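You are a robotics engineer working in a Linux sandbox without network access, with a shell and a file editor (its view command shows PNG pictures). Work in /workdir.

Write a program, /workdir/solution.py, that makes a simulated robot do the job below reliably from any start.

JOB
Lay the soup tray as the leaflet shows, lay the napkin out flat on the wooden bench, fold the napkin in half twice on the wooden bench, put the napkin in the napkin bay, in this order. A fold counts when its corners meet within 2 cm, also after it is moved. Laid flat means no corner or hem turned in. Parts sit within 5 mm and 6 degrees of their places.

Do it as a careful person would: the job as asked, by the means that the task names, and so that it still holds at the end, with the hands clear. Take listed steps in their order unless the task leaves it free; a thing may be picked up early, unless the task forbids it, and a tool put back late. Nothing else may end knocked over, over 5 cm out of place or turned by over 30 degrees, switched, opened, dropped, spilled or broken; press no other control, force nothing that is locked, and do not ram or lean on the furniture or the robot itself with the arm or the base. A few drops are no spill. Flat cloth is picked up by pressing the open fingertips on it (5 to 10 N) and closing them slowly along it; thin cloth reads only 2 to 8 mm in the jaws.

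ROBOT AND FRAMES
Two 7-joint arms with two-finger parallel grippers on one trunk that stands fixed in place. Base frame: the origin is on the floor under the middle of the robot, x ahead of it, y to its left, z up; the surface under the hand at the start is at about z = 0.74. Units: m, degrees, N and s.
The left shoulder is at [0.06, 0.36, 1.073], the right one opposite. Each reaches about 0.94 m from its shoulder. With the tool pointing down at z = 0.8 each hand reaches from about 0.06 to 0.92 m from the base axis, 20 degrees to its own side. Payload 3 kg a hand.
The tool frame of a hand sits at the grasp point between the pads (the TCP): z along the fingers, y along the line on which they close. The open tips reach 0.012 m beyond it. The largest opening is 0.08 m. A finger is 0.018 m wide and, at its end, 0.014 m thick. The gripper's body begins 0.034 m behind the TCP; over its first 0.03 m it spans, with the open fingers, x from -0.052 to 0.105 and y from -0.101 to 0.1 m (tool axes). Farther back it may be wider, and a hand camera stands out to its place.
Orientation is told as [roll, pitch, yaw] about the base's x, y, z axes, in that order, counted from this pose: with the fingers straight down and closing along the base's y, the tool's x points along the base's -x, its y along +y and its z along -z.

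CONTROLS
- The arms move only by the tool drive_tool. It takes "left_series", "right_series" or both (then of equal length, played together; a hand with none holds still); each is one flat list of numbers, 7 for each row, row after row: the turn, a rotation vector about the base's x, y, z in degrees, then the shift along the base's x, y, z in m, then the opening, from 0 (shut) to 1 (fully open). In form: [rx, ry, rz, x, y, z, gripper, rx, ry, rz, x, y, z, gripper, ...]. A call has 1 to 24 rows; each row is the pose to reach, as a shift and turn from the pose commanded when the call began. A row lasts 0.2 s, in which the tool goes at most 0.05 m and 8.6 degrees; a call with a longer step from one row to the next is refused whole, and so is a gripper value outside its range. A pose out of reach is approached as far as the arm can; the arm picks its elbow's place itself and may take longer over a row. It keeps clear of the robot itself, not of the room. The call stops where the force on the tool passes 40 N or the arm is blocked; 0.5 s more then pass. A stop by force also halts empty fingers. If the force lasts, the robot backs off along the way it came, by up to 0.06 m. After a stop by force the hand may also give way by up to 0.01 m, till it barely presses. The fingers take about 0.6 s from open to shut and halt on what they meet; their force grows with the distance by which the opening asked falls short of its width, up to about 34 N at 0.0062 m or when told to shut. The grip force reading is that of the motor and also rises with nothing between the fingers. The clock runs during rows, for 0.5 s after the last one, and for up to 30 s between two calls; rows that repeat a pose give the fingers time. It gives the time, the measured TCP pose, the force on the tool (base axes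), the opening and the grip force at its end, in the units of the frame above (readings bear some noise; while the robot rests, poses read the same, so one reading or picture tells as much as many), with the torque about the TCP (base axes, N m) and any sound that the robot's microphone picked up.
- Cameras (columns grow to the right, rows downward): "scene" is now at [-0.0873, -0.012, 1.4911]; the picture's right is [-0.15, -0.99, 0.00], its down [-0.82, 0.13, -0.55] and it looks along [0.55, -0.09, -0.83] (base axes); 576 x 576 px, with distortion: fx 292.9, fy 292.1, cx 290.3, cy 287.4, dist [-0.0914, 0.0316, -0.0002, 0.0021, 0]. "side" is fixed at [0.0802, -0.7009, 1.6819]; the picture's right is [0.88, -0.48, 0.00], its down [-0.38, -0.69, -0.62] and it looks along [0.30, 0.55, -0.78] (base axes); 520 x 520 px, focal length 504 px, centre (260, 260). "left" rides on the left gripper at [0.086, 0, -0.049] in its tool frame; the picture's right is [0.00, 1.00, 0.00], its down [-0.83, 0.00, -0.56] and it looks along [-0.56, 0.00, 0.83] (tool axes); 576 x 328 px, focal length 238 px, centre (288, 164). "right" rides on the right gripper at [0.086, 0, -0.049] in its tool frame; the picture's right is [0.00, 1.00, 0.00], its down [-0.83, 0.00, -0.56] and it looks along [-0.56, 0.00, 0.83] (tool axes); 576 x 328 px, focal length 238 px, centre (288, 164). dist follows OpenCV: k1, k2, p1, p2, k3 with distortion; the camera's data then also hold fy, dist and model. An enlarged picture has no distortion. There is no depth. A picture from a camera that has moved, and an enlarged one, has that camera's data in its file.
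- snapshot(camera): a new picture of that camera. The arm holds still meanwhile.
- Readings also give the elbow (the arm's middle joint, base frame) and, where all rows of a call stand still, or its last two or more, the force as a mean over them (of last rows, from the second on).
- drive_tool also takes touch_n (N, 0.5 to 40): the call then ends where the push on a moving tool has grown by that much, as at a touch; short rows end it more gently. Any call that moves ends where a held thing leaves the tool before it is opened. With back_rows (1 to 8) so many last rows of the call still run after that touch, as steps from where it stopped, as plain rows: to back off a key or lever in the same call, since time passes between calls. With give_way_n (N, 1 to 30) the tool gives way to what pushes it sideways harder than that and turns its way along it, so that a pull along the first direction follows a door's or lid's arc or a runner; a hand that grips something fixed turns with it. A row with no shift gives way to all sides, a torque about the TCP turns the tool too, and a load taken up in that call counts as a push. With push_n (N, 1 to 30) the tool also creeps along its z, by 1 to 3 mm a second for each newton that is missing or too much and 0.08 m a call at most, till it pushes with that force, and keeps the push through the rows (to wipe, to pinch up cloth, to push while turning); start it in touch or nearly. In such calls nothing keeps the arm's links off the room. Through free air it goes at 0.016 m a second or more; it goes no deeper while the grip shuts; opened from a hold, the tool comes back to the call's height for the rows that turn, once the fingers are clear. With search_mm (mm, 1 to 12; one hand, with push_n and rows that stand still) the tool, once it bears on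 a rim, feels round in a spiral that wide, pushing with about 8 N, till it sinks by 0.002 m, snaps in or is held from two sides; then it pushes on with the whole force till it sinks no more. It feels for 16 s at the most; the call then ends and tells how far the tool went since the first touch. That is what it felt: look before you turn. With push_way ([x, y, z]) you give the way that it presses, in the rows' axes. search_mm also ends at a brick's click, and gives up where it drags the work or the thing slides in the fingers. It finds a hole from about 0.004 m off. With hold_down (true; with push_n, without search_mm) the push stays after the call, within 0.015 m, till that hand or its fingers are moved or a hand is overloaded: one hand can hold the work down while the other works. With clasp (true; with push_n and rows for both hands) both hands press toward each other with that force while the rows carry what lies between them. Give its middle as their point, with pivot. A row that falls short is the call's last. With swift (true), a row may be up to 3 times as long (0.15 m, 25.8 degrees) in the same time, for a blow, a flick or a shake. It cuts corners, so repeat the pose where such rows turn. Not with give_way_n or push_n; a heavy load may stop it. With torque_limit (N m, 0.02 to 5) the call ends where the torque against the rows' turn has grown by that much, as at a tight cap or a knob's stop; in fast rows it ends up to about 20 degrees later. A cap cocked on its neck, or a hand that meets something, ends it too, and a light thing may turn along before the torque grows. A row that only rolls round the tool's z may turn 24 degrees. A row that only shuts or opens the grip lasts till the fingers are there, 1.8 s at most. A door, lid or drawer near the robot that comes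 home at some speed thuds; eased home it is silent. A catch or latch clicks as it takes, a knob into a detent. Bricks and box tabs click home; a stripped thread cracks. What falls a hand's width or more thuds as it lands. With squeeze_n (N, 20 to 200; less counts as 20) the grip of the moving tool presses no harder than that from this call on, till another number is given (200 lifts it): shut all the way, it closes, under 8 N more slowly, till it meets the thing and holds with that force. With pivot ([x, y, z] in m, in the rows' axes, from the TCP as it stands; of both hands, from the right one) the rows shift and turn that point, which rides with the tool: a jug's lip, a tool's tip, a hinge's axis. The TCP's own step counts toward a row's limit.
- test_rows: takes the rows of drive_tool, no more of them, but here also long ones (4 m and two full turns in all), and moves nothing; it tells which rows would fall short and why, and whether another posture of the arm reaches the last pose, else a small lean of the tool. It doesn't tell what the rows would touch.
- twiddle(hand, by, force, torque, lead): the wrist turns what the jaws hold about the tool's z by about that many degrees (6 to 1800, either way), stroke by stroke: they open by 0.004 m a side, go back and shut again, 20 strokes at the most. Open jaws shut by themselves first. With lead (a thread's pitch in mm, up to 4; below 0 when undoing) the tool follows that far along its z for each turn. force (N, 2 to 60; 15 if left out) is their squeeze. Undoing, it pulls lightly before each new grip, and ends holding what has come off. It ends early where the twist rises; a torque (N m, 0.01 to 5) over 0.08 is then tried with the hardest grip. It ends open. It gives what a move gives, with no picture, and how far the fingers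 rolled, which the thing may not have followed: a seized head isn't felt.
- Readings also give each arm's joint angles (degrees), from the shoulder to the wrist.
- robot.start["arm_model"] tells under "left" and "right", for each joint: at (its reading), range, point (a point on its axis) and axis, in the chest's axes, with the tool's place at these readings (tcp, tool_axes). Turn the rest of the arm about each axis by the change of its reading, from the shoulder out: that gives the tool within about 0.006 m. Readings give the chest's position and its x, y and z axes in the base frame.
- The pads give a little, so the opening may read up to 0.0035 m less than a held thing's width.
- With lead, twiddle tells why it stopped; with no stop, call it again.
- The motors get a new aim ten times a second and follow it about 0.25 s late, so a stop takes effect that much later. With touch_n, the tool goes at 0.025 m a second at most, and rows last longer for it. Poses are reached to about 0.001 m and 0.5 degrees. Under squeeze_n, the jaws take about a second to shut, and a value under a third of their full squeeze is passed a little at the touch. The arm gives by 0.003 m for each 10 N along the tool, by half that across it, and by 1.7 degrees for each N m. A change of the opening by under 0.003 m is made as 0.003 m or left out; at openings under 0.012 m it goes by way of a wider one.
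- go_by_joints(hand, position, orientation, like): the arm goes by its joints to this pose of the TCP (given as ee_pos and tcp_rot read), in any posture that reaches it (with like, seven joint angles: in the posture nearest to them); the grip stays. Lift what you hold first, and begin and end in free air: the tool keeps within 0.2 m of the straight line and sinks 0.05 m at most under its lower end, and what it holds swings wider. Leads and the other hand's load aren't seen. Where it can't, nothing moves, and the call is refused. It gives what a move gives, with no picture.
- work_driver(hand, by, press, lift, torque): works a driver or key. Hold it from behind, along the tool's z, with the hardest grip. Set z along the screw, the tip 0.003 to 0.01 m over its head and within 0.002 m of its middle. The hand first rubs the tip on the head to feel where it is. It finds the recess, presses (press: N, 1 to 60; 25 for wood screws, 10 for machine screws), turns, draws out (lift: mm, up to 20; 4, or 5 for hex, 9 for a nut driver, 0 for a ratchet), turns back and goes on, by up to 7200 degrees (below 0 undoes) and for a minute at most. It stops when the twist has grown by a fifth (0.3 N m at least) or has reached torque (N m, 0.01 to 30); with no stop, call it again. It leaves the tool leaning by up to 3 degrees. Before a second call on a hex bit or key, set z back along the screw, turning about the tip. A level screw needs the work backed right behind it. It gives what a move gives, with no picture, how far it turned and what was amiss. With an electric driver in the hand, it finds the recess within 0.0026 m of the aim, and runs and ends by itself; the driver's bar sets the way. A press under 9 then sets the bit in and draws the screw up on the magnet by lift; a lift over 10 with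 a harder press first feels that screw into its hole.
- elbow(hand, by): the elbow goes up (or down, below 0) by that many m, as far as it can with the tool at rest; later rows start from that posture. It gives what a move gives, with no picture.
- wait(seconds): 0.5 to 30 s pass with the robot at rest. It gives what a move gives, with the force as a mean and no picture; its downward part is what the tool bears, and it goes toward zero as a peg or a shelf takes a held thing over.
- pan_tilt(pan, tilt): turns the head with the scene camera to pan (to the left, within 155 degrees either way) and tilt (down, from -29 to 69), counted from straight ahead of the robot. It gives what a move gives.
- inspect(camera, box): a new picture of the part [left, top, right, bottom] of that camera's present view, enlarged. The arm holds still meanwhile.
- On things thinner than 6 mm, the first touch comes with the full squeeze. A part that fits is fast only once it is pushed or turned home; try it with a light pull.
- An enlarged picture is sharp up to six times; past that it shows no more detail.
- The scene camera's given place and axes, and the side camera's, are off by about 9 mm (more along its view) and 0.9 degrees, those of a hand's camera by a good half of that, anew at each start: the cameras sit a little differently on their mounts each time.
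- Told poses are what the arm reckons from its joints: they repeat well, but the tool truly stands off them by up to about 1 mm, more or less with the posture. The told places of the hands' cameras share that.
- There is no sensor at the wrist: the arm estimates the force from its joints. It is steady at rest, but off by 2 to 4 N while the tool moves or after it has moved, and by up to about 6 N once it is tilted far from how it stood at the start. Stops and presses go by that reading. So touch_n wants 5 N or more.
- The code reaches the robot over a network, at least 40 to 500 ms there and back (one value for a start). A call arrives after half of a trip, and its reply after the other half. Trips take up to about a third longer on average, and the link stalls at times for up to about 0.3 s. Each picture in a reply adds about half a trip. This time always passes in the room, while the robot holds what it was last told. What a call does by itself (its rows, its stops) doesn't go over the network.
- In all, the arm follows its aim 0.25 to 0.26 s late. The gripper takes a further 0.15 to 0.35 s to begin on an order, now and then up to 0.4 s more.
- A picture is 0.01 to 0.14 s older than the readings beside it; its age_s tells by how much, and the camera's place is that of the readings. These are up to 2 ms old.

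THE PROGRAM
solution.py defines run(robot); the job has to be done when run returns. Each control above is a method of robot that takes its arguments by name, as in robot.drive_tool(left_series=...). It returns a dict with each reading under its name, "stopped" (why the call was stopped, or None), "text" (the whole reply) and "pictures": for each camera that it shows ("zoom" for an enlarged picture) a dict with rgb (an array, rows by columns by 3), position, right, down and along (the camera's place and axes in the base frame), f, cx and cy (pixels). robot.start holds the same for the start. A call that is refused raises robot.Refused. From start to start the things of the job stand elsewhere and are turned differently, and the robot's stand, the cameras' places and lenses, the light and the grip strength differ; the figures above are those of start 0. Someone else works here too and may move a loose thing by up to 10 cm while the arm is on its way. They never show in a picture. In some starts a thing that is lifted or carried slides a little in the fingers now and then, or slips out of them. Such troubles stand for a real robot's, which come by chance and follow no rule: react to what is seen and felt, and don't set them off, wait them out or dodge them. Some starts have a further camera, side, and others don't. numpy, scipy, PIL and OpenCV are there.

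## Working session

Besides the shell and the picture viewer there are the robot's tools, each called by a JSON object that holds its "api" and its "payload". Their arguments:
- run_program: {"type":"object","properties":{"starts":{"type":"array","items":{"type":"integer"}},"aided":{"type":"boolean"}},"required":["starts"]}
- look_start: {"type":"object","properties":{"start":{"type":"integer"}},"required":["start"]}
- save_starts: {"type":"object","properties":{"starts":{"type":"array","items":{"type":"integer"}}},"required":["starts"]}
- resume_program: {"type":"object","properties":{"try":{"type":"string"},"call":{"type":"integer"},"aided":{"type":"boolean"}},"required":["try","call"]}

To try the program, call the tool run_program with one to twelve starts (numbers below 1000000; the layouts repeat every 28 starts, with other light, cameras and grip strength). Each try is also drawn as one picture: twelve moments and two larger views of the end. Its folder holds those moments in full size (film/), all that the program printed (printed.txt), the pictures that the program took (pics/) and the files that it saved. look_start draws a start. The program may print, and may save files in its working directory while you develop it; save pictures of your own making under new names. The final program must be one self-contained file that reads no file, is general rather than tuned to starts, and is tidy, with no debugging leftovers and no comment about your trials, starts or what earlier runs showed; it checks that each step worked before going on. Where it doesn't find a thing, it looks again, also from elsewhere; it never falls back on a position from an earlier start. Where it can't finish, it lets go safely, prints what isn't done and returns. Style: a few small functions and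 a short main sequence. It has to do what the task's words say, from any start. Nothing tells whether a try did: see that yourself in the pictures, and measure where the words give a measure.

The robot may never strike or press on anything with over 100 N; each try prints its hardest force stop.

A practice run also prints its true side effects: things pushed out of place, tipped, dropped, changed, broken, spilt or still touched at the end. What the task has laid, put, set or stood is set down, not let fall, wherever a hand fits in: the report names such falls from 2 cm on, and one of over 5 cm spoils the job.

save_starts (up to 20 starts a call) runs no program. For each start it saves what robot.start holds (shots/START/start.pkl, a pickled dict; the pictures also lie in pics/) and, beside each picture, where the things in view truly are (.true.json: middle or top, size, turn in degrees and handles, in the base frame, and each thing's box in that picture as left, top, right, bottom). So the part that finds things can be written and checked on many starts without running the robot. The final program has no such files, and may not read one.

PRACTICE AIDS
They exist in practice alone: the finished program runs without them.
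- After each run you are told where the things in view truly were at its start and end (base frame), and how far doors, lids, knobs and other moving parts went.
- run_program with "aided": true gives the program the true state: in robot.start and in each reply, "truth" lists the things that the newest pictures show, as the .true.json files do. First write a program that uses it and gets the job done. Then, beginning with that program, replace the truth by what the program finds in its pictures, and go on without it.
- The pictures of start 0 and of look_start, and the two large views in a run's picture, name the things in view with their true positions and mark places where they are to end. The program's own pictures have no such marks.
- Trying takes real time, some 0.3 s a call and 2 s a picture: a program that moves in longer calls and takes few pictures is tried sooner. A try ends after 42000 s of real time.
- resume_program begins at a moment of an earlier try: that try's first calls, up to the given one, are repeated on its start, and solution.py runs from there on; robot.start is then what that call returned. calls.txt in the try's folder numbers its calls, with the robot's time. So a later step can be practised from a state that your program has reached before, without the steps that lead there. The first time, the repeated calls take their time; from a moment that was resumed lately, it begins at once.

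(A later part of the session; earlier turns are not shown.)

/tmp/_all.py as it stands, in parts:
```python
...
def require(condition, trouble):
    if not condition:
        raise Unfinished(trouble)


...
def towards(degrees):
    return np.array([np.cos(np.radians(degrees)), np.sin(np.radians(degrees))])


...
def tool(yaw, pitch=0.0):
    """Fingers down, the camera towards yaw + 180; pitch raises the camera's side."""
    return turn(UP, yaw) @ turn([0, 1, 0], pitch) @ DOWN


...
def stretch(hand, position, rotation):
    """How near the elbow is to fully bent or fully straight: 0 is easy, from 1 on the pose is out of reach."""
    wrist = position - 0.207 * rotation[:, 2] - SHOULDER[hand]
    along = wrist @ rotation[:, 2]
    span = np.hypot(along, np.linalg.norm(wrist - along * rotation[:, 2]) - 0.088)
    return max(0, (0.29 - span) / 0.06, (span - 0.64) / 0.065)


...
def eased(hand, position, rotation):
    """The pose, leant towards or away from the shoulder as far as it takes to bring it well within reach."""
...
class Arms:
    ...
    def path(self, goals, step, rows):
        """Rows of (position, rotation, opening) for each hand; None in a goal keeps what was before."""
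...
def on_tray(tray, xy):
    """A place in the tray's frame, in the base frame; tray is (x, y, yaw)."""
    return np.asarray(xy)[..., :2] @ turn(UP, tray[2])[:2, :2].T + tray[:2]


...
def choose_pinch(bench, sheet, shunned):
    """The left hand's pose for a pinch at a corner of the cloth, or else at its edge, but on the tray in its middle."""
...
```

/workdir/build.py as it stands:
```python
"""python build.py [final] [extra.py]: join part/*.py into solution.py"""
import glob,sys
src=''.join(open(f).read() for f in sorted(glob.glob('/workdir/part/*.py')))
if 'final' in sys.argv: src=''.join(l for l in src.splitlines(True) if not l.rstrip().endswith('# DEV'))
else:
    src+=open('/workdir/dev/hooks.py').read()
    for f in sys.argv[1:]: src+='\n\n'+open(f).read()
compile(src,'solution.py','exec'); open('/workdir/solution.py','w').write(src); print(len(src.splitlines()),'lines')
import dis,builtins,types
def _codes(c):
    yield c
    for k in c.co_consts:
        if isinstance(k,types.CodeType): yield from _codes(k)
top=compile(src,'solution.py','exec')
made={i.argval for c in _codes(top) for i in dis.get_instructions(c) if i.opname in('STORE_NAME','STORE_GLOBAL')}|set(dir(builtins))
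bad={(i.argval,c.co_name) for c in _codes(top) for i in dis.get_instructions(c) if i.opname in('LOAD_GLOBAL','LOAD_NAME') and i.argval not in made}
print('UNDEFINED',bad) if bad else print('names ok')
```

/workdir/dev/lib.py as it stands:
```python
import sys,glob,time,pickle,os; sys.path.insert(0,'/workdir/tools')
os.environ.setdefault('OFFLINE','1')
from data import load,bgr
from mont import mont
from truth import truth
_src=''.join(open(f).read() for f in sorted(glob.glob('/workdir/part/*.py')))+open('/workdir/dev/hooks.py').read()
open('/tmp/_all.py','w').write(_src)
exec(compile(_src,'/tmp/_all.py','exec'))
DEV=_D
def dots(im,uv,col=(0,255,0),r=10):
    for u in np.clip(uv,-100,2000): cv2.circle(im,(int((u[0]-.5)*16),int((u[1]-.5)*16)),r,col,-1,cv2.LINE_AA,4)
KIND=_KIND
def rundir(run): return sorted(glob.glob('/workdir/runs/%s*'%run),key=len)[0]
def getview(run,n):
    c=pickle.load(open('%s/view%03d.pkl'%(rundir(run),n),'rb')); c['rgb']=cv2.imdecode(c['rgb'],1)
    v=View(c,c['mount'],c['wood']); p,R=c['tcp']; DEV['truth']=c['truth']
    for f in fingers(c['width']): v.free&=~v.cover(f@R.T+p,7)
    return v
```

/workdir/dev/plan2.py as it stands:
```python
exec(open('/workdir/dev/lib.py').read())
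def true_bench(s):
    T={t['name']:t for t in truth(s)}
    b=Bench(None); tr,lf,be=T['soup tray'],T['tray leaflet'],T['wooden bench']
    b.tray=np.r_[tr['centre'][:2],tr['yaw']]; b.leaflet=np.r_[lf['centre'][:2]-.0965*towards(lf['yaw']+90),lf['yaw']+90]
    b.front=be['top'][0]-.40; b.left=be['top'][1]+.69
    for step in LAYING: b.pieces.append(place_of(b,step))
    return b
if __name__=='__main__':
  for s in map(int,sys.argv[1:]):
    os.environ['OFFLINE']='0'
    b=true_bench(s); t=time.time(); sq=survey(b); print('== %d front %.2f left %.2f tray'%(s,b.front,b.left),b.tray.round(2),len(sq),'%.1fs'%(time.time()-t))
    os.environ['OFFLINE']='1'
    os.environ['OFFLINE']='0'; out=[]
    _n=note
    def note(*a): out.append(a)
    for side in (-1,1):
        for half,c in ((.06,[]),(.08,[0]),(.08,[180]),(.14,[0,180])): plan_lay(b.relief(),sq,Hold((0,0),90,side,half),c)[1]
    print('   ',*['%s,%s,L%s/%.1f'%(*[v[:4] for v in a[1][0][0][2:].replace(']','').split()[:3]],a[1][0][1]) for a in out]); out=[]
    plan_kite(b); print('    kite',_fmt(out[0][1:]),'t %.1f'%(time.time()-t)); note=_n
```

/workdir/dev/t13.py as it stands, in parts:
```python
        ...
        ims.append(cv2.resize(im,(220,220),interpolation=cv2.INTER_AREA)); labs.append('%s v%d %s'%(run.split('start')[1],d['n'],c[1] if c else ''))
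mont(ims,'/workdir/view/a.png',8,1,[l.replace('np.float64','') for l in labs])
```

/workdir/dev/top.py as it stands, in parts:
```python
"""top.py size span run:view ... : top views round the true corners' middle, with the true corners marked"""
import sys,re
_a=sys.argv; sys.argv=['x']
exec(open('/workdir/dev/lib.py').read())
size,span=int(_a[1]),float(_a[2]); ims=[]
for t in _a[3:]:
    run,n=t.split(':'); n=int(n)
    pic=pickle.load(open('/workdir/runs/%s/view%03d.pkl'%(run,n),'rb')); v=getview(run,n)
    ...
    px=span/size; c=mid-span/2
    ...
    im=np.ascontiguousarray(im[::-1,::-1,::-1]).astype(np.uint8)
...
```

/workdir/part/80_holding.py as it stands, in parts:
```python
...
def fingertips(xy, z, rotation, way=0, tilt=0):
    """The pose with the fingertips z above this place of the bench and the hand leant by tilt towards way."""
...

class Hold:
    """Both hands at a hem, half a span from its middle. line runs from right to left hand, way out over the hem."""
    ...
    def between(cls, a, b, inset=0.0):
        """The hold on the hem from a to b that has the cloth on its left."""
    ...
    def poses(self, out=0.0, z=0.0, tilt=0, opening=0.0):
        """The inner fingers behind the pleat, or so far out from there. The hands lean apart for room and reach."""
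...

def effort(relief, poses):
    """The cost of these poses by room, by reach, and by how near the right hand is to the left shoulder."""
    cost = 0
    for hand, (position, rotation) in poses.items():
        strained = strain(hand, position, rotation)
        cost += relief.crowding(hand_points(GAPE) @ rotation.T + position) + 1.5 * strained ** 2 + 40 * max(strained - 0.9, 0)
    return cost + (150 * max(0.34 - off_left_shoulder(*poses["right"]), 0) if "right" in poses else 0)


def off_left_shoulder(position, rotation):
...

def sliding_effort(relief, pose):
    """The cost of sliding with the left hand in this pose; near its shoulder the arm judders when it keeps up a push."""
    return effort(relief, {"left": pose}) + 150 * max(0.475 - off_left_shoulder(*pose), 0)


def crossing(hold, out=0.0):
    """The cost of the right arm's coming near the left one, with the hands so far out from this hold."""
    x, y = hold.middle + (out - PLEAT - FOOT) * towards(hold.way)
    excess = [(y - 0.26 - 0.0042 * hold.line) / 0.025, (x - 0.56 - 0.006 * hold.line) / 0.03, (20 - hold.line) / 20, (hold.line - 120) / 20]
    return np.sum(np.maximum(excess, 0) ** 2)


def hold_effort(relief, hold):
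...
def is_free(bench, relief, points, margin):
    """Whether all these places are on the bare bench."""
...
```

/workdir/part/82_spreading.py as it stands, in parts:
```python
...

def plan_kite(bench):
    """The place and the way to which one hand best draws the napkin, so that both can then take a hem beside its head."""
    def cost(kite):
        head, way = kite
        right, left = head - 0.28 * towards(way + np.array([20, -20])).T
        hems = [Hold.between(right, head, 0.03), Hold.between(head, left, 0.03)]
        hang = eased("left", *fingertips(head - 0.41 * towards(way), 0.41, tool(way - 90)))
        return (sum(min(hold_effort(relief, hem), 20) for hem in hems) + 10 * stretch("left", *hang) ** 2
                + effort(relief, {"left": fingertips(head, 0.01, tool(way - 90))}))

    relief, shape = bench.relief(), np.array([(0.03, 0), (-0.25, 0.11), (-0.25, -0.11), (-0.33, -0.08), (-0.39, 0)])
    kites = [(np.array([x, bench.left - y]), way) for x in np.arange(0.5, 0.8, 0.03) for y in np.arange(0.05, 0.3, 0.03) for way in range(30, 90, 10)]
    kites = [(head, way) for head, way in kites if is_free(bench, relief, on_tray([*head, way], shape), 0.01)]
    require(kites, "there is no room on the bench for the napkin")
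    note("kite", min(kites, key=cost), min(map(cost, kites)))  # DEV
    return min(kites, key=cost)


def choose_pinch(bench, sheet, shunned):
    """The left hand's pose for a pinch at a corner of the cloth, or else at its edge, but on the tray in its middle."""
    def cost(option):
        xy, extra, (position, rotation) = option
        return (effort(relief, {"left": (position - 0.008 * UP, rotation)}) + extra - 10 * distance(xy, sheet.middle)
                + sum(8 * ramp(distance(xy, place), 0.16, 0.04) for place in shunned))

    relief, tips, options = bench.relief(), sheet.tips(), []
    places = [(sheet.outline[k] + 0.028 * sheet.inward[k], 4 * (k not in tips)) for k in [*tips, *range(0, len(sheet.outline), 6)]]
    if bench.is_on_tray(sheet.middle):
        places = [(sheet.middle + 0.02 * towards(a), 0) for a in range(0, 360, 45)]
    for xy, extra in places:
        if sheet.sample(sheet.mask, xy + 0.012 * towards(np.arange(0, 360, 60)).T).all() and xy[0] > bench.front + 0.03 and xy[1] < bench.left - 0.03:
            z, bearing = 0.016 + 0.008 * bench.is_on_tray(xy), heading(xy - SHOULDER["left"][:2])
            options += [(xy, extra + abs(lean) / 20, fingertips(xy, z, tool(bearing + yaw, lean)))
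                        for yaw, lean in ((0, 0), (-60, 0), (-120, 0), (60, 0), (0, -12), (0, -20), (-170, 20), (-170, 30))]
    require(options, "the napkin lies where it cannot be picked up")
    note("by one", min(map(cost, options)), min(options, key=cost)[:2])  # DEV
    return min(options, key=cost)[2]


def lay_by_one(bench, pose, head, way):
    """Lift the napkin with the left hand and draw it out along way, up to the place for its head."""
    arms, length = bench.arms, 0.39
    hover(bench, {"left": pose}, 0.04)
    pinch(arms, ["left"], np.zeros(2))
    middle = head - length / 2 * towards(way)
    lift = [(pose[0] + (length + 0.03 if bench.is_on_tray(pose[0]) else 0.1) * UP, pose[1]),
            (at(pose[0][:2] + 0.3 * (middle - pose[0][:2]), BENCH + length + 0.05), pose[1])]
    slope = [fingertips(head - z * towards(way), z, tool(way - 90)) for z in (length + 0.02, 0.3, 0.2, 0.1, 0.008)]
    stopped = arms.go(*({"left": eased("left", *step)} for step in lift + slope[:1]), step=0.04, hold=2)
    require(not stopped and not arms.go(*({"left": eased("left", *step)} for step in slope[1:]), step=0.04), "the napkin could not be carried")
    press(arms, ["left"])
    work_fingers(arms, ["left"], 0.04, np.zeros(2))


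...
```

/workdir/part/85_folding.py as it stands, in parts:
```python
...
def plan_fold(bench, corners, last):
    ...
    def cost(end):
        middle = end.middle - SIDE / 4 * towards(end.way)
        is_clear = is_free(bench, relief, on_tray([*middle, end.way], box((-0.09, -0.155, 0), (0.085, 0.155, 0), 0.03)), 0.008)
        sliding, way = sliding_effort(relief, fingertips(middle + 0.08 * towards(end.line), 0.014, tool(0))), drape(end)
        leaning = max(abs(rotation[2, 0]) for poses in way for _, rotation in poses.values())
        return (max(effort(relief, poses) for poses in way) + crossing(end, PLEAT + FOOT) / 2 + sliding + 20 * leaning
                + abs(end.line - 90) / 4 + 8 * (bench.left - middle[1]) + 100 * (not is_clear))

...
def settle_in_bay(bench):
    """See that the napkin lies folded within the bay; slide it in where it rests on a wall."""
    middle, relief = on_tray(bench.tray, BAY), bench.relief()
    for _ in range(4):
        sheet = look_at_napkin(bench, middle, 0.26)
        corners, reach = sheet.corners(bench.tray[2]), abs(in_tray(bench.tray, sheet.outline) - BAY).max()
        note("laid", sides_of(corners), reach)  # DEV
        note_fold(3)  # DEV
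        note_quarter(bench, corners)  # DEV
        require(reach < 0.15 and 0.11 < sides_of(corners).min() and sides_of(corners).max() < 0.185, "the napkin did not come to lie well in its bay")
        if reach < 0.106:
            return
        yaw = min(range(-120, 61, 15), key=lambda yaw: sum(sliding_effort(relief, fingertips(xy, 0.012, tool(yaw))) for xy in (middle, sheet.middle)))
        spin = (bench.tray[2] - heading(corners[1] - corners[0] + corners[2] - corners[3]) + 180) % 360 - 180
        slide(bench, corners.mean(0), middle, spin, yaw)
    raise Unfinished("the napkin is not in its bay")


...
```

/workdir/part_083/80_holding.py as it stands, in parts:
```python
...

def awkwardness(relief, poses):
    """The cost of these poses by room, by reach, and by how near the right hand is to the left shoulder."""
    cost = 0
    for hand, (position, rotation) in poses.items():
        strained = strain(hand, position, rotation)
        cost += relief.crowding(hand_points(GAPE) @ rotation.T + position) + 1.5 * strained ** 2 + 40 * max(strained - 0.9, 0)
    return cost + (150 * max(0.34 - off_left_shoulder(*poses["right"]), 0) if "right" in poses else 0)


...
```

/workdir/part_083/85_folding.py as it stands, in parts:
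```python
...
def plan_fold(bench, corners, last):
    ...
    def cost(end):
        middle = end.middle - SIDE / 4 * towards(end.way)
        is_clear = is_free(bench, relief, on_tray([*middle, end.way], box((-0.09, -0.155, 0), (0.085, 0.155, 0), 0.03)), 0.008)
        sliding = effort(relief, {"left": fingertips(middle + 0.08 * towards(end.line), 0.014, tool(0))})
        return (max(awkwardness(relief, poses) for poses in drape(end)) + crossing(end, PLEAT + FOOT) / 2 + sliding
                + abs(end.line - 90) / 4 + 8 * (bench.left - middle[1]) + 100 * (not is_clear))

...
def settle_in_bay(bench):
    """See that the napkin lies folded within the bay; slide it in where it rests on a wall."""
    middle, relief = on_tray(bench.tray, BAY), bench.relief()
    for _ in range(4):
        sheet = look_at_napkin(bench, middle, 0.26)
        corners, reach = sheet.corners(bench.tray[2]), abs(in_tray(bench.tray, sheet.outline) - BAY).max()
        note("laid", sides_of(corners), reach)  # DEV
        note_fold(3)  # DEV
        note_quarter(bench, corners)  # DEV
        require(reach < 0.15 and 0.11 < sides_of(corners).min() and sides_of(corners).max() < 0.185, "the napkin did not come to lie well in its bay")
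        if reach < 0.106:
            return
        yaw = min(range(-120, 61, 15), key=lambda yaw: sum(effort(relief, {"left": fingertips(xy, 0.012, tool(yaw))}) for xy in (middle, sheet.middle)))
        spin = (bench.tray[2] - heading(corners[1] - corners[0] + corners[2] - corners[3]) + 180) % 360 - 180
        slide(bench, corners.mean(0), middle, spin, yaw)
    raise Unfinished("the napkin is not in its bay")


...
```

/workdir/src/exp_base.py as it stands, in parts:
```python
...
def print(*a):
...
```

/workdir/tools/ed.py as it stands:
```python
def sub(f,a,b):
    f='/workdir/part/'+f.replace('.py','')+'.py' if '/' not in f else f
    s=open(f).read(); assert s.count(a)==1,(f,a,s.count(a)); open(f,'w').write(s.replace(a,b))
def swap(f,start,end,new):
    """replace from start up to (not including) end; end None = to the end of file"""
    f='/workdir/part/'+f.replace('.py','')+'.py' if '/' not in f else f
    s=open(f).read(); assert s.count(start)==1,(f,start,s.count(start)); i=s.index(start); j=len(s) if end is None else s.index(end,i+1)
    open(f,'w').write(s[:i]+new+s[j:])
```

```bash
cd /workdir
cat > /tmp/e5.py <<'E'
import sys; sys.path.insert(0,'/workdir/tools')
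from ed import *
f='80_holding'
sub(f,'def effort(relief, poses):\n    """The cost of these poses by room','def awkwardness(relief, poses):\n    """The cost of these poses by room')
swap(f,'def sliding_effort(','def crossing(','''def effort(relief, poses):
    """The cost of pressing in these poses; near its shoulder the left arm judders when it presses on cloth."""
    return awkwardness(relief, poses) + (200 * max(0.475 - off_left_shoulder(*poses["left"]), 0) if "left" in poses else 0)


''')
f='85_folding'
sub(f,'sliding_effort(relief, fingertips(middle + 0.08 * towards(end.line), 0.014, tool(0)))','effort(relief, {"left": fingertips(middle + 0.08 * towards(end.line), 0.014, tool(0))})')
sub(f,'max(effort(relief, poses) for poses in way)','max(awkwardness(relief, poses) for poses in way)')
sub(f,'sliding_effort(relief, fingertips(xy, 0.012, tool(yaw)))','effort(relief, {"left": fingertips(xy, 0.012, tool(yaw))})')
f='82_spreading'
swap(f,'def plan_kite(','def choose_pinch(','''def kite_pose(head, way, back, z):
    """The left hand's pose so far back from where it lays the napkin's head."""
    return fingertips(head - back * towards(way), z, tool(way % 180 - 90))


def plan_kite(bench):
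    """The place and the way to which one hand best draws the napkin, so that both can then take a hem beside its head."""
    def cost(kite):
        head, way = kite
        right, left = head - 0.28 * towards(way + np.array([20, -20])).T
        hems = [min(hold_effort(relief, hem), 20) for hem in (Hold.between(right, head, 0.03), Hold.between(head, left, 0.03))]
        at_head, at_tail = (effort(relief, {"left": kite_pose(head, way, back, 0.01)}) for back in (0, 0.33))
        return sum(hems) + 2 * at_head + min(at_tail, 20) / 2 + 10 * stretch("left", *eased("left", *kite_pose(head, way, 0.41, 0.41))) ** 2

    relief, shape = bench.relief(), np.array([(0.03, 0), (-0.12, 0.06), (-0.12, -0.06), (-0.25, 0.11), (-0.25, -0.11), (-0.33, -0.08), (-0.39, 0)])
    kites = [(np.array([x, bench.left - y]), way) for x in np.arange(0.47, 0.8, 0.03) for y in np.arange(0.05, 0.5, 0.03)
             for way in (*range(30, 101, 10), *range(220, 281, 10))]
    kites = [(head, way) for head, way in kites if is_free(bench, relief, on_tray([*head, way], shape), 0.01)]
    require(kites, "there is no room on the bench for the napkin")
    note("kite", min(kites, key=cost), min(map(cost, kites)))  # DEV
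    return min(kites, key=cost)


''')
sub(f,'slope = [fingertips(head - z * towards(way), z, tool(way - 90)) for z in','slope = [kite_pose(head, way, z, z) for z in')
E
python /tmp/e5.py;  python dev/plan2.py 0 1 2 3 5 11 13 21 22 25 2>&1 | tail -30
```

```text
== 0 front 0.23 left 0.59 tray [  0.44  -0.11 179.  ] 267 1.1s
    0.60,0.29,L100/1.6 0.61,0.24,L60/9.6 0.61,0.28,L100/2.2 0.69,0.19,L50/3.0 0.47,0.39,L50/10.0 0.51,0.37,L0/8.0 0.45,0.39,L50/9.9 0.43,0.37,L60/3.0
    kite (([0.47 0.12] 240) 0) t 11.1
== 1 front 0.23 left 0.49 tray [   0.44   -0.15 -178.  ] 176 0.7s
    0.60,0.27,L100/0.4 0.66,0.25,L90/4.6 0.61,0.21,L100/0.2 0.63,0.22,L100/3.2 0.50,0.34,L10/1.2 0.49,0.35,L10/0.9 0.52,0.35,L10/8.4 0.53,0.36,L20/0.2
    kite (([0.47 0.11] 240) 0) t 8.3
== 2 front 0.28 left 0.59 tray [  0.45  -0.13 -90.  ] 255 1.3s
    0.61,0.28,L90/8.3 0.63,0.25,L60/14.7 0.63,0.23,L70/10.2 0.67,0.24,L50/3.6 0.48,0.37,L0/13.2 0.51,0.37,L0/8.6 0.44,0.44,L50/15.6 0.43,0.42,L60/3.1
    kite (([0.5 0.12] 250) 0) t 9.6
== 3 front 0.28 left 0.54 tray [  0.49  -0.07 -87.  ] 313 1.6s
    0.63,0.28,L90/1.4 0.65,0.32,L70/10.8 0.67,0.24,L90/2.1 0.68,0.29,L90/5.0 0.49,0.38,L60/10.2 0.48,0.35,L70/14.8 0.48,0.31,L70/9.6 0.44,0.37,L70/3.5
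    kite (([0.5 0.16] 250) 0.03134) t 11.6
== 5 front 0.23 left 0.59 tray [  0.42  -0.1  -95.  ] 269 1.4s
    0.58,0.34,L90/26.8 0.58,0.23,L50/25.0 0.58,0.23,L60/24.3 0.61,0.23,L50/12.7 0.41,0.45,L40/28.1 0.42,0.47,L50/19.2 0.41,0.45,L40/28.5 0.41,0.45,L40/13.8
    kite (([0.47 0.12] 240) 0.9) t 8.2
== 11 front 0.23 left 0.69 tray [  0.44   0.07 -75.  ] 311 1.6s
    0.61,0.35,L80/72.6 0.62,0.37,L80/77.6 0.62,0.37,L80/69.6 0.62,0.44,L90/28.1 0.42,0.45,L60/22.5 0.43,0.46,L60/21.6 0.43,0.46,L60/13.6 0.45,0.52,L60/9.8
    kite (([0.62 0.19] 270) 22.35) t 9.7
== 13 front 0.23 left 0.59 tray [ 0.46 -0.02 87.  ] 347 1.8s
    0.63,0.33,L80/14.0 0.61,0.37,L80/22.0 0.66,0.32,L100/20.8 0.62,0.40,L90/13.5 0.48,0.42,L60/10.7 0.46,0.38,L70/15.0 0.46,0.36,L60/9.6 0.45,0.42,L70/4.5
    kite (([0.71 0.48] 50) 4.602) t 13.7
== 21 front 0.23 left 0.59 tray [  0.45  -0.05 100.  ] 130 0.5s
    0.63,0.32,L90/8.2 0.65,0.31,L70/15.7 0.64,0.31,L100/8.3 0.65,0.36,L80/7.3 0.48,0.39,L60/10.3 0.48,0.39,L60/15.2 0.45,0.37,L50/9.6 0.41,0.42,L70/3.4
    kite (([0.65 0.48] 60) 3.807) t 6.2
== 22 front 0.28 left 0.59 tray [  0.48  -0.1  107.  ] 226 0.9s
    0.63,0.29,L90/2.1 0.64,0.32,L80/11.3 0.64,0.28,L100/3.3 0.72,0.29,L70/4.1 0.50,0.34,L60/9.7 0.48,0.42,L60/10.6 0.51,0.37,L40/7.2 0.44,0.37,L70/3.4
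    kite (([0.5 0.18] 250) 0.239) t 10.2
== 25 front 0.28 left 0.54 tray [ 0.5  -0.09 95.  ] 387 1.9s
    0.63,0.29,L90/2.2 0.65,0.31,L70/10.7 0.64,0.29,L90/5.3 0.70,0.31,L80/6.9 0.48,0.38,L60/10.0 0.50,0.43,L60/11.5 0.47,0.33,L60/9.6 0.44,0.37,L80/5.7
    kite (([0.5 0.16] 250) 0.03134) t 12.9
```

```bash
cd /workdir && NOREQ=1 timeout 500 python dev/mock.py 060_start3 dev/cloth_run.py | tail -3 | cut -c1-200; python build.py dev/cloth_run.py; cat tools/seq.py | cut -c1-200
```

```text
UNFINISHED the napkin could not be laid flat
ok 796 calls 38 s; views left 1
2142 lines
names ok
import sys,re,glob
for d in sorted(glob.glob('/workdir/runs/%s_start*'%sys.argv[1]),key=lambda d:int(d.split('start')[-1])):
    out=[]
    try: L=open(d+'/log.txt').read().splitlines()
    except: continue
    for l in L:
        if l.startswith(' sheet'):
            m=re.search(r'v(\d+) share ([\d.]+) whole (\d)',l)
            s='v%s:%.2f'%(m[1],float(m[2]))
            if out and out[-1].startswith('v'): out[-1]=s
            else: out.append(s)
        elif l.startswith('choice') and 'None' not in l:
            m=re.search(r'choice ([\d.]+) \(\(\[(\S+) (\S+)\] (\S+) (\S+) (\S+)\) \((.*?)\)',l)
            out.append('2H(sc%.2f L%d s%s w%d c%d'%(float(m[1]),float(m[4]),m[5],2000*float(m[6]),len(m[7].split())))
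        elif l.startswith('lay ') and out[-1].startswith('2H'):
            m=re.search(r'lay \(\[(\S+) (\S+)\] (\S+)',l); out[-1]+=' >L%d)'%float(m[3])
        elif l.startswith('by one'): out.append('1H')
        elif l.startswith('TROUBLE'): out.append('!'+{'carried':'carry','napkin':'miss','even':'uneven','down':'down'}.get(l.split()[-1],l[8:40]) if 'cannot get' not in l else '!get')
        elif l.startswith('STAGE'): out.append('**S%s %s %s'%(l.split()[1],l.split()[2],l.split(' d ')[-1].split(' K')[0].replace(' ','')))
        elif l.startswith(('DONE','CRASH')): out.append(l[:5])
    print(d.split('_')[-1],' '.join(out))
```

{"api": "run_program", "payload": {"starts": [2,11,13], "aided": true}}

```text
start 2: the program ran to its end; ended at 909 s after 481 calls; force stops 0; side effects: none; picture: runs/088_start2/film.png
truly, at the start (base frame, m): soup tray middle [0.454, -0.131, 0.751], turned -90.0 degrees; straw bowl stand middle [0.386, -0.369, 0.762], turned -91.0 degrees; clay soup bowl middle [0.362, -0.5, 0.781], turned 9.0 degrees; soup bowl lid middle [0.499, -0.456, 0.771], turned -91.0 degrees; sauce dish middle [0.632, -0.421, 0.767], turned -91.0 degrees; sauce dish middle [0.598, -0.49, 0.767], turned 99.0 degrees; sauce dish middle [0.475, -0.571, 0.763], turned -171.0 degrees; cork coaster middle [0.493, -0.351, 0.757], turned -91.0 degrees; red clay tumbler middle [0.577, -0.353, 0.786], turned -91.0 degrees; salt shaker middle [0.714, -0.437, 0.769], turned 73.0 degrees; napkin middle [0.806, 0.385, 0.757], its own corners [[0.781, 0.355, 0.741], [0.749, 0.398, 0.771], [0.765, 0.471, 0.751], [0.897, 0.318, 0.741]], 29% lying open; wooden bench top [0.68, -0.1, 0.74], turned -90.0 degrees; napkin bay top [0.407, -0.069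, 0.746], turned -90.0 degrees; tray leaflet middle [0.765, 0.02, 0.873], turned -96.0 degrees; table ware board middle [0.497, -0.438, 0.745], turned -91.0 degrees
truly, at the end (base frame, m): soup tray middle [0.454, -0.131, 0.751], turned -90.0 degrees; straw bowl stand middle [0.386, -0.369, 0.762], turned -91.0 degrees; clay soup bowl middle [0.362, -0.5, 0.781], turned 9.0 degrees; soup bowl lid middle [0.499, -0.456, 0.771], turned -91.0 degrees; sauce dish middle [0.632, -0.421, 0.767], turned -91.0 degrees; sauce dish middle [0.598, -0.49, 0.767], turned 99.0 degrees; sauce dish middle [0.475, -0.571, 0.763], turned -171.0 degrees; cork coaster middle [0.493, -0.351, 0.757], turned -91.0 degrees; red clay tumbler middle [0.577, -0.353, 0.786], turned -91.0 degrees; salt shaker middle [0.714, -0.437, 0.769], turned 73.0 degrees; napkin middle [0.408, -0.059, 0.751], its own corners [[0.475, 0.016, 0.75], [0.471, 0.014, 0.748], [0.47, 0.018, 0.747], [0.473, 0.011, 0.751]], 24% lying open; wooden bench top [0.68, -0.1, 0.74], turned -90.0 degrees; napkin bay top [0.407, -0.069, 0.746], turned -90.0 degrees; table ware board middle [0.497, -0.438, 0.745], turned -91.0 degrees

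start 11: the program ran to its end; ended at 815 s after 415 calls; force stops 0; side effects: none; picture: runs/088_start11/film.png
truly, at the start (base frame, m): soup tray middle [0.439, 0.071, 0.751], turned -75.0 degrees; straw bowl stand middle [0.305, -0.295, 0.762], turned -86.0 degrees; clay soup bowl middle [0.296, -0.448, 0.781], turned -156.0 degrees; soup bowl lid middle [0.425, -0.371, 0.771], turned -86.0 degrees; sauce dish middle [0.566, -0.275, 0.767], turned 21.0 degrees; sauce dish middle [0.56, -0.415, 0.767], turned -86.0 degrees; sauce dish middle [0.553, -0.487, 0.757], turned 91.0 degrees; cork coaster middle [0.409, -0.268, 0.757], turned -86.0 degrees; red clay tumbler middle [0.489, -0.255, 0.786], turned 1.0 degrees; salt shaker middle [0.648, -0.347, 0.769], turned -42.0 degrees; napkin middle [0.774, 0.465, 0.754], its own corners [[0.736, 0.44, 0.741], [0.692, 0.497, 0.753], [0.79, 0.607, 0.741], [0.866, 0.376, 0.741]], 37% lying open; wooden bench top [0.63, 0.0, 0.74], turned -90.0 degrees; napkin bay top [0.377, 0.119, 0.746], turned -75.0 degrees; tray leaflet middle [0.778, 0.003, 0.873], turned -88.0 degrees; table ware board middle [0.421, -0.354, 0.745], turned -86.0 degrees
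truly, at the end (base frame, m): soup tray middle [0.439, 0.071, 0.751], turned -75.0 degrees; straw bowl stand middle [0.305, -0.295, 0.762], turned -86.0 degrees; clay soup bowl middle [0.296, -0.448, 0.781], turned -156.0 degrees; soup bowl lid middle [0.425, -0.371, 0.771], turned -86.0 degrees; sauce dish middle [0.566, -0.275, 0.767], turned 21.0 degrees; sauce dish middle [0.56, -0.415, 0.767], turned -86.0 degrees; sauce dish middle [0.553, -0.487, 0.757], turned 91.0 degrees; cork coaster middle [0.409, -0.268, 0.757], turned -86.0 degrees; red clay tumbler middle [0.489, -0.255, 0.786], turned 1.0 degrees; salt shaker middle [0.648, -0.347, 0.769], turned -42.0 degrees; napkin middle [0.633, 0.388, 0.751], its own corners [[0.609, 0.401, 0.748], [0.619, 0.529, 0.741], [0.703, 0.463, 0.741], [0.623, 0.268, 0.749]], 40% lying open; wooden bench top [0.63, 0.0, 0.74], turned -90.0 degrees; napkin bay top [0.377, 0.119, 0.746], turned -75.0 degrees; table ware board middle [0.421, -0.354, 0.745], turned -86.0 degrees

start 13: the program ran to its end; ended at 818 s after 391 calls; force stops 0; side effects: none; picture: runs/088_start13/film.png
truly, at the start (base frame, m): soup tray middle [0.462, -0.02, 0.751], turned 87.0 degrees; straw bowl stand middle [0.328, -0.379, 0.762], turned -90.0 degrees; clay soup bowl middle [0.284, -0.579, 0.778], turned 178.0 degrees; soup bowl lid middle [0.443, -0.463, 0.771], turned -90.0 degrees; sauce dish middle [0.681, -0.464, 0.757], turned 21.0 degrees; sauce dish middle [0.541, -0.559, 0.767], turned 68.0 degrees; sauce dish middle [0.413, -0.584, 0.762], turned -105.0 degrees; cork coaster middle [0.434, -0.359, 0.757], turned -90.0 degrees; red clay tumbler middle [0.518, -0.359, 0.786], turned -90.0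 degrees; salt shaker middle [0.65, -0.393, 0.757], turned 80.0 degrees; napkin middle [0.815, 0.351, 0.755], its own corners [[0.795, 0.305, 0.741], [0.729, 0.351, 0.741], [0.773, 0.383, 0.772], [0.936, 0.32, 0.742]], 33% lying open; wooden bench top [0.63, -0.1, 0.74], turned -90.0 degrees; napkin bay top [0.505, -0.085, 0.746], turned 87.0 degrees; tray leaflet middle [0.773, -0.177, 0.873], turned -94.0 degrees; table ware board middle [0.44, -0.445, 0.745], turned -90.0 degrees
truly, at the end (base frame, m): soup tray middle [0.462, -0.02, 0.751], turned 87.0 degrees; straw bowl stand middle [0.328, -0.379, 0.762], turned -90.0 degrees; clay soup bowl middle [0.284, -0.579, 0.778], turned 178.0 degrees; soup bowl lid middle [0.443, -0.463, 0.771], turned -90.0 degrees; sauce dish middle [0.681, -0.464, 0.757], turned 21.0 degrees; sauce dish middle [0.541, -0.559, 0.767], turned 68.0 degrees; sauce dish middle [0.413, -0.584, 0.762], turned -105.0 degrees; cork coaster middle [0.434, -0.359, 0.757], turned -90.0 degrees; red clay tumbler middle [0.518, -0.359, 0.786], turned -90.0 degrees; salt shaker middle [0.65, -0.393, 0.757], turned 80.0 degrees; napkin middle [0.583, 0.394, 0.743], its own corners [[0.429, 0.278, 0.741], [0.666, 0.243, 0.758], [0.762, 0.505, 0.745], [0.483, 0.563, 0.741]], 89% lying open; wooden bench top [0.63, -0.1, 0.74], turned -90.0 degrees; napkin bay top [0.505, -0.085, 0.746], turned 87.0 degrees; table ware board middle [0.44, -0.445, 0.745], turned -90.0 degrees; tray leaflet middle [0.773, -0.177, 0.873], turned -94.0 degrees
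```

```bash
cd /workdir && python tools/seq.py 088; grep -h "EARS" runs/085*/log.txt runs/088*/log.txt; grep -h "^strip\|^quarter\|^laid\|^flat" runs/088*/log.txt | cut -c1-150
```

```text
start2 v11:0.30 1H v12:0.36 2H(sc0.05 L77 s1 w197 c0 v13:0.66 2H(sc0.41 L9 s-1 w277 c2 v16:0.97 2H(sc0.41 L48 s1 w259 c2 v23:0.95 2H(sc0.42 L59 s-1 w276 c2 v30:0.94 2H(sc0.40 L49 s1 w268 c2 v33:0.91 2H(sc0.42 L59 s-1 w278 c2 v36:0.92 2H(sc0.43 L50 s1 w275 c2 v39:0.92 2H(sc0.42 L59 s-1 w277 c2 v42:0.93 2H(sc0.42 L50 s1 w276 c2 v45:0.92 2H(sc0.42 L61 s-1 w280 c2 v48:0.94 2H(sc0.40 L47 s1 w272 c2 v51:0.92 2H(sc0.43 L59 s-1 w278 c2 v54:1.02 **S0 t=753 [307,299,305,294,429,423] v59:0.53 **S1 t=802 [305,6,308,5,307,306] v61:0.27 **S2 t=847 [4,1,5,4,4,5] v64:0.26 **S3 t=904 [5,4,9,5,6,5] DONE
start11 v11:0.37 1H v12:0.48 1H v13:0.36 1H !miss v14:0.41 1H v15:0.38 1H v16:0.57 1H v17:0.38 1H v18:0.40 1H v19:0.39 1H v20:0.36 1H v21:0.44 1H v22:0.46 1H v23:0.28 1H !miss v24:0.28 1H v25:0.29 1H v26:0.36 1H v27:0.33 1H v28:0.28 1H !miss v29:0.29 1H v30:0.35 1H v31:0.35 1H v32:0.39 1H v33:0.41 1H v34:0.47 1H v35:0.40
start13 v11:0.34 1H v12:0.59 2H(sc0.14 L116 s1 w146 c0 v13:0.63 2H(sc0.14 L62 s1 w181 c1 v14:0.77 2H(sc0.17 L57 s-1 w166 c1 v15:0.76 2H(sc0.13 L76 s-1 w174 c1 v16:0.76 2H(sc0.14 L67 s-1 w183 c1 v17:0.77 2H(sc0.14 L73 s-1 w182 c1 v18:0.77 1H !miss v19:0.77 1H v20:0.28 1H v21:0.27 1H v22:0.37 1H v23:0.26 1H v24:0.25 1H v25:0.25 1H v26:0.36 2H(sc0.09 L61 s-1 w182 c1 v28:0.57 2H(sc0.30 L81 s1 w250 c2 v31:0.91
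EARS v18 ((7.4 3) (0.5 1) (4.7 2) (4.2 59))
EARS v23 ((8.7 3) (0.6 1) (5.6 1) (6.8 60))
EARS v28 ((5.6 0) (1.1 1) (2.9 4) (17.6 54))
EARS v33 ((1.4 6) (2.2 0) (3.1 1) (17.9 55))
EARS v40 ((2.3 7) (4.1 1) (12.6 19) (3 8))
EARS v47 ((2.5 6) (4.2 2) (13.5 19) (3.1 8))
EARS v54 ((1.6 6) (3.9 2) (12.6 20) (3.5 10))
EARS v61 ((1.6 4) (3.8 2) (13.3 19) (2.6 12))
EARS v67 ((6.1 3) (3.1 3) (3.2 7) (3.7 17))
EARS v20 ((4.6 8) (4 1) (0.4 6) (1.9 1))
EARS v27 ((4 5) (3.4 3) (1.6 5) (4.8 5))
EARS v58 ((2.5 7) (2.8 1) (2.4 7) (1.2 5))
flat? 0.9731 [0.3094 0.2949 0.2958 0.2867] [0.0071 0.0054 0.011 0.003] 0.9998 0.006042 0.003706
flat? 0.9514 [0.3032 0.2695 0.3027 0.2949] [0.0059 0.0041 0.0013 0.0057] 1 0 0.00313
flat? 1.019 [0.3019 0.2989 0.3055 0.3031] [0.0048 0.0042 0.0046 0.0064] 0.999 0.02377 0.002366
strip [0.3088 0.1504 0.3086 0.1568] 0.5292
quarter [0.156 0.1519 0.1543 0.1514] 0.2654
laid [0.1609 0.1538 0.1492 0.1399] 0.08755
```

```bash
cd /workdir && python dev/top.py 330 0.44 088_start2:16 088_start2:23 088_start2:30 088_start2:33 088_start2:36 088_start2:39 088_start2:42 088_start2:45 088_start2:48 088_start2:51 088_start2:54 088_start13:31; grep "OFF\|^ends\|taut" runs/088_start2/log.txt | cut -c1-120 | head -40
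```

```text
ends ((([0.6399 0.2461] 60 -1 0.09) 9.624))
ends ((([0.6749 0.2496] 50 -1 0.139) 3.614))
ends ((([0.4725 0.3586] 0 1 0.09) 10.27))
ends ((([0.4301 0.4336] 60 1 0.139) 3.263))
ends ((([0.4725 0.3586] 0 1 0.09876) 10.42))
taut 0.09876 0.01608 True
  OFF (((-69 -31 4)) ((-66 -60 1)))
ends ((([0.6749 0.2496] 50 -1 0.1389) 3.615))
taut 0.1388 0.006364 True
  OFF (((10 1 0)) ((-2 7 0)))
ends ((([0.4301 0.4336] 60 1 0.1297) 3.381))
taut 0.1343 0.01299 False
  OFF (((-14 2 0)) ((9 6 0)))
ends ((([0.6749 0.2496] 50 -1 0.1384) 3.617))
taut 0.1391 0.004167 True
  OFF (((9 -1 0)) ((-27 0 8)))
ends ((([0.4301 0.4336] 60 1 0.1344) 3.309))
taut 0.138 0.009396 False
  OFF (((-12 2 0)) ((-14 5 0)))
ends ((([0.6749 0.2496] 50 -1 0.139) 3.614))
taut 0.1395 0.005051 True
  OFF (((9 -5 0)) ((-44 1 2)))
ends ((([0.4301 0.4336] 60 1 0.1376) 3.27))
taut 0.1413 0.00572 False
  OFF (((-10 1 0)) ((-4 6 0)))
ends ((([0.6749 0.2496] 50 -1 0.1389) 3.615))
taut 0.139 0.005339 True
  OFF (((7 0 0)) ((-36 2 7)))
ends ((([0.4301 0.4336] 60 1 0.1383) 3.262))
taut 0.1414 0.005729 False
  OFF (((1 1 0)) ((-8 6 0)))
ends ((([0.6749 0.2496] 50 -1 0.1403) 3.61))
taut 0.1397 0.006378 True
  OFF (((8 -1 0)) ((-40 4 4)))
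ends ((([0.4301 0.4336] 60 1 0.136) 3.288))
taut 0.1403 0.00614 True
  OFF (((-12 0 0)) ((-9 3 0)))
ends ((([0.6749 0.2496] 50 -1 0.1391) 3.614))
taut 0.1396 0.007831 False
  OFF (((9 -3 0)) ((-7 2 0)))
```

View /workdir/view/a.png

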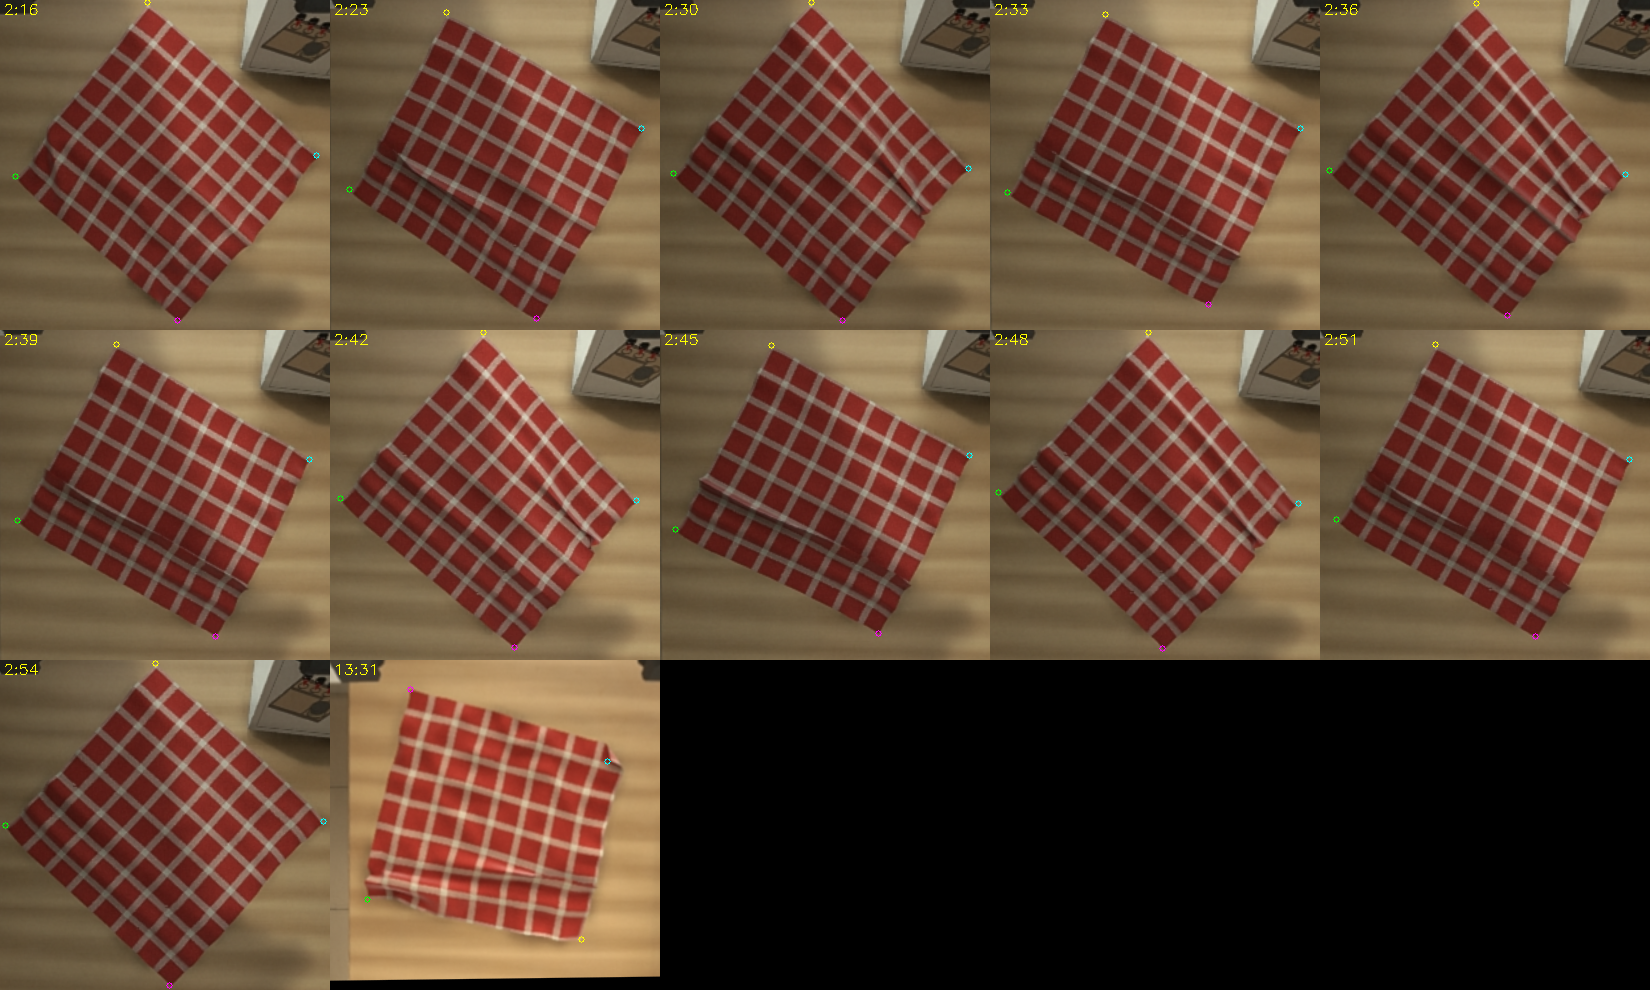

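```bash
cd /workdir && cat > dev/t41.py <<'E'
import re,glob,sys,numpy as np
for run in sys.argv[1:]:
  rows=[]
  for f in sorted(glob.glob('/workdir/runs/%s_start*/log.txt'%run)):
    L=open(f).read().splitlines()
    for i,l in enumerate(L):
        if l.startswith('ends'): e=re.search(r'\[(\S+) (\S+)\] (\S+) (\S+) (\S+)\)',l); e=[float(x) for x in e.groups()] if e else None
        if l.startswith('choice') and 'None' not in l: nc=len(re.search(r'\) \((.*?)\)',l)[1].split())
        if l.startswith('  OFF') and e and e[4]>0.125 and nc==2:
            m=re.match(r'  OFF \(\(\((\S+) \S+ (\S+)\).*?\) \(\((\S+) \S+ (\S+)\)',l)
            if m: rows.append((f.split('/')[-2][9:],int(e[3]),int(e[2]),int(m[1]),int(m[3])))
  for side in (-1,1):
    r=[x for x in rows if x[1]==side]
    print(run,side,len(r),' '.join('%s/L%d:%d,%d'%(x[0],x[2],x[3],x[4]) for x in r))
E
python dev/t41.py 083 085 088
```

```text
083 -1 23 0/L50:7,8 0/L50:7,10 1/L60:14,11 1/L60:12,9 12/L50:13,-17 12/L50:8,-3 13/L80:-13,14 15/L60:8,8 15/L60:13,8 20/L50:12,9 20/L50:7,-5 20/L50:-5,0 20/L50:-3,12 21/L70:7,11 21/L60:13,11 21/L60:14,7 21/L60:15,8 21/L70:-4,2 22/L60:-16,13 22/L60:-4,9 3/L70:0,-38 3/L70:0,12 7/L50:7,8
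083 1 16 0/L60:0,14 0/L60:-5,-9 1/L20:-18,-16 1/L20:-20,-18 20/L50:-8,10 20/L50:-18,9 21/L70:-3,-14 21/L70:3,-1 21/L70:4,0 22/L70:-23,-4 22/L70:-5,8 3/L70:13,1 3/L70:-2,11 3/L70:13,10 3/L70:9,8 5/L40:8,3
085 -1 2 13/L90:15,13 2/L60:13,1
085 1 0 
088 -1 6 2/L50:10,-2 2/L50:9,-27 2/L50:9,-44 2/L50:7,-36 2/L50:8,-40 2/L50:9,-7
088 1 6 13/L70:-2,-16 2/L60:-14,9 2/L60:-12,-14 2/L60:-10,-4 2/L60:1,-8 2/L60:-12,-9
```

```bash
cd /workdir && cat > dev/t42.py <<'E'
import re,glob,sys,numpy as np
from scipy.spatial.transform import Rotation as Rot
def parse(l):
    out={}
    for m in re.finditer(r'\(([lr]) \[(.*?)\] \[(.*?)\] err (\S+) \[(.*?)\] (\S+) (\S+?)\)',l):
        out[m[1]]=dict(p=np.array(m[2].split(),float),z=Rot.from_euler('xyz',np.array(m[3].split(),float),degrees=True).apply([0,0,-1]),F=np.array(m[5].split(),float),w=float(m[6]))
    return out
rows=[]
for run in sys.argv[1:]:
  for f in sorted(glob.glob('/workdir/runs/%s_start*/log.txt'%run)):
    L=open(f).read().splitlines(); e=None
    for i,l in enumerate(L):
        if l.startswith('ends'): e=re.search(r'\[(\S+) (\S+)\] (\S+) (\S+) (\S+)\)',l); e=[float(x) for x in e.groups()] if e else None
        if l.startswith('choice') and 'None' not in l: nc=len(re.search(r'\) \((.*?)\)',l)[1].split())
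        if l.startswith('  hang'): H=l
        if l.startswith('  OFF') and e and e[4]>0.125 and nc==2:
            m=re.match(r'  OFF \(\(\((\S+) \S+ (\S+)\).*?\) \(\((\S+) \S+ (\S+)\)',l)
            if not m: continue
            G=[parse(x) for x in L[i-4:i-1]]
            a=np.radians(e[2]+90*e[3]); w=np.array([np.cos(a),np.sin(a),0])
            K=np.array(eval(H.split(' K ')[1]))/1000 if ' K ' in H else None
            j=max(k for k in range(i) if L[k].startswith('  hang')); P=parse(L[j-1])
            for h,o,z in (('l',m[1],m[2]),('r',m[3],m[4])):
                tip=P[h]['p']+.012*P[h]['z']; k=K[np.linalg.norm(K-tip,axis=1).argmin()]-tip
                rows.append((int(o),f.split('/')[-2].replace('_start','_'),int(e[3]),h,int(z),[round(float(-np.degrees(g[h]['z']@w)),1) for g in G],[int(g[h]['F'][2]) for g in G],[round(1000*(g[h]['p']+.012*g[h]['z'])[2]-740,1) for g in G],'foot',int(1000*np.linalg.norm(k)),int(1000*k@w),int(1000*k[2])))
for r in sorted(rows,key=lambda r:r[0]): print(*r)
E
python dev/t42.py 083 088 | sed 's/np.float64//g; s/[(),]//g' | awk 'NR<=46 || NR%3==0'
```

```text
Traceback (most recent call last):
  File "/workdir/dev/t42.py", line 25, in <module>
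    rows.append((int(o),f.split('/')[-2].replace('_start','_'),int(e[3]),h,int(z),[round(float(-np.degrees(g[h]['z']@w)),1) for g in G],[int(g[h]['F'][2]) for g in G],[round(1000*(g[h]['p']+.012*g[h]['z'])[2]-740,1) for g in G],'foot',int(1000*np.linalg.norm(k)),int(1000*k@w),int(1000*k[2])))
                                                                           ~~~^^^
ValueError: invalid literal for int() with base 10: '0))'
```

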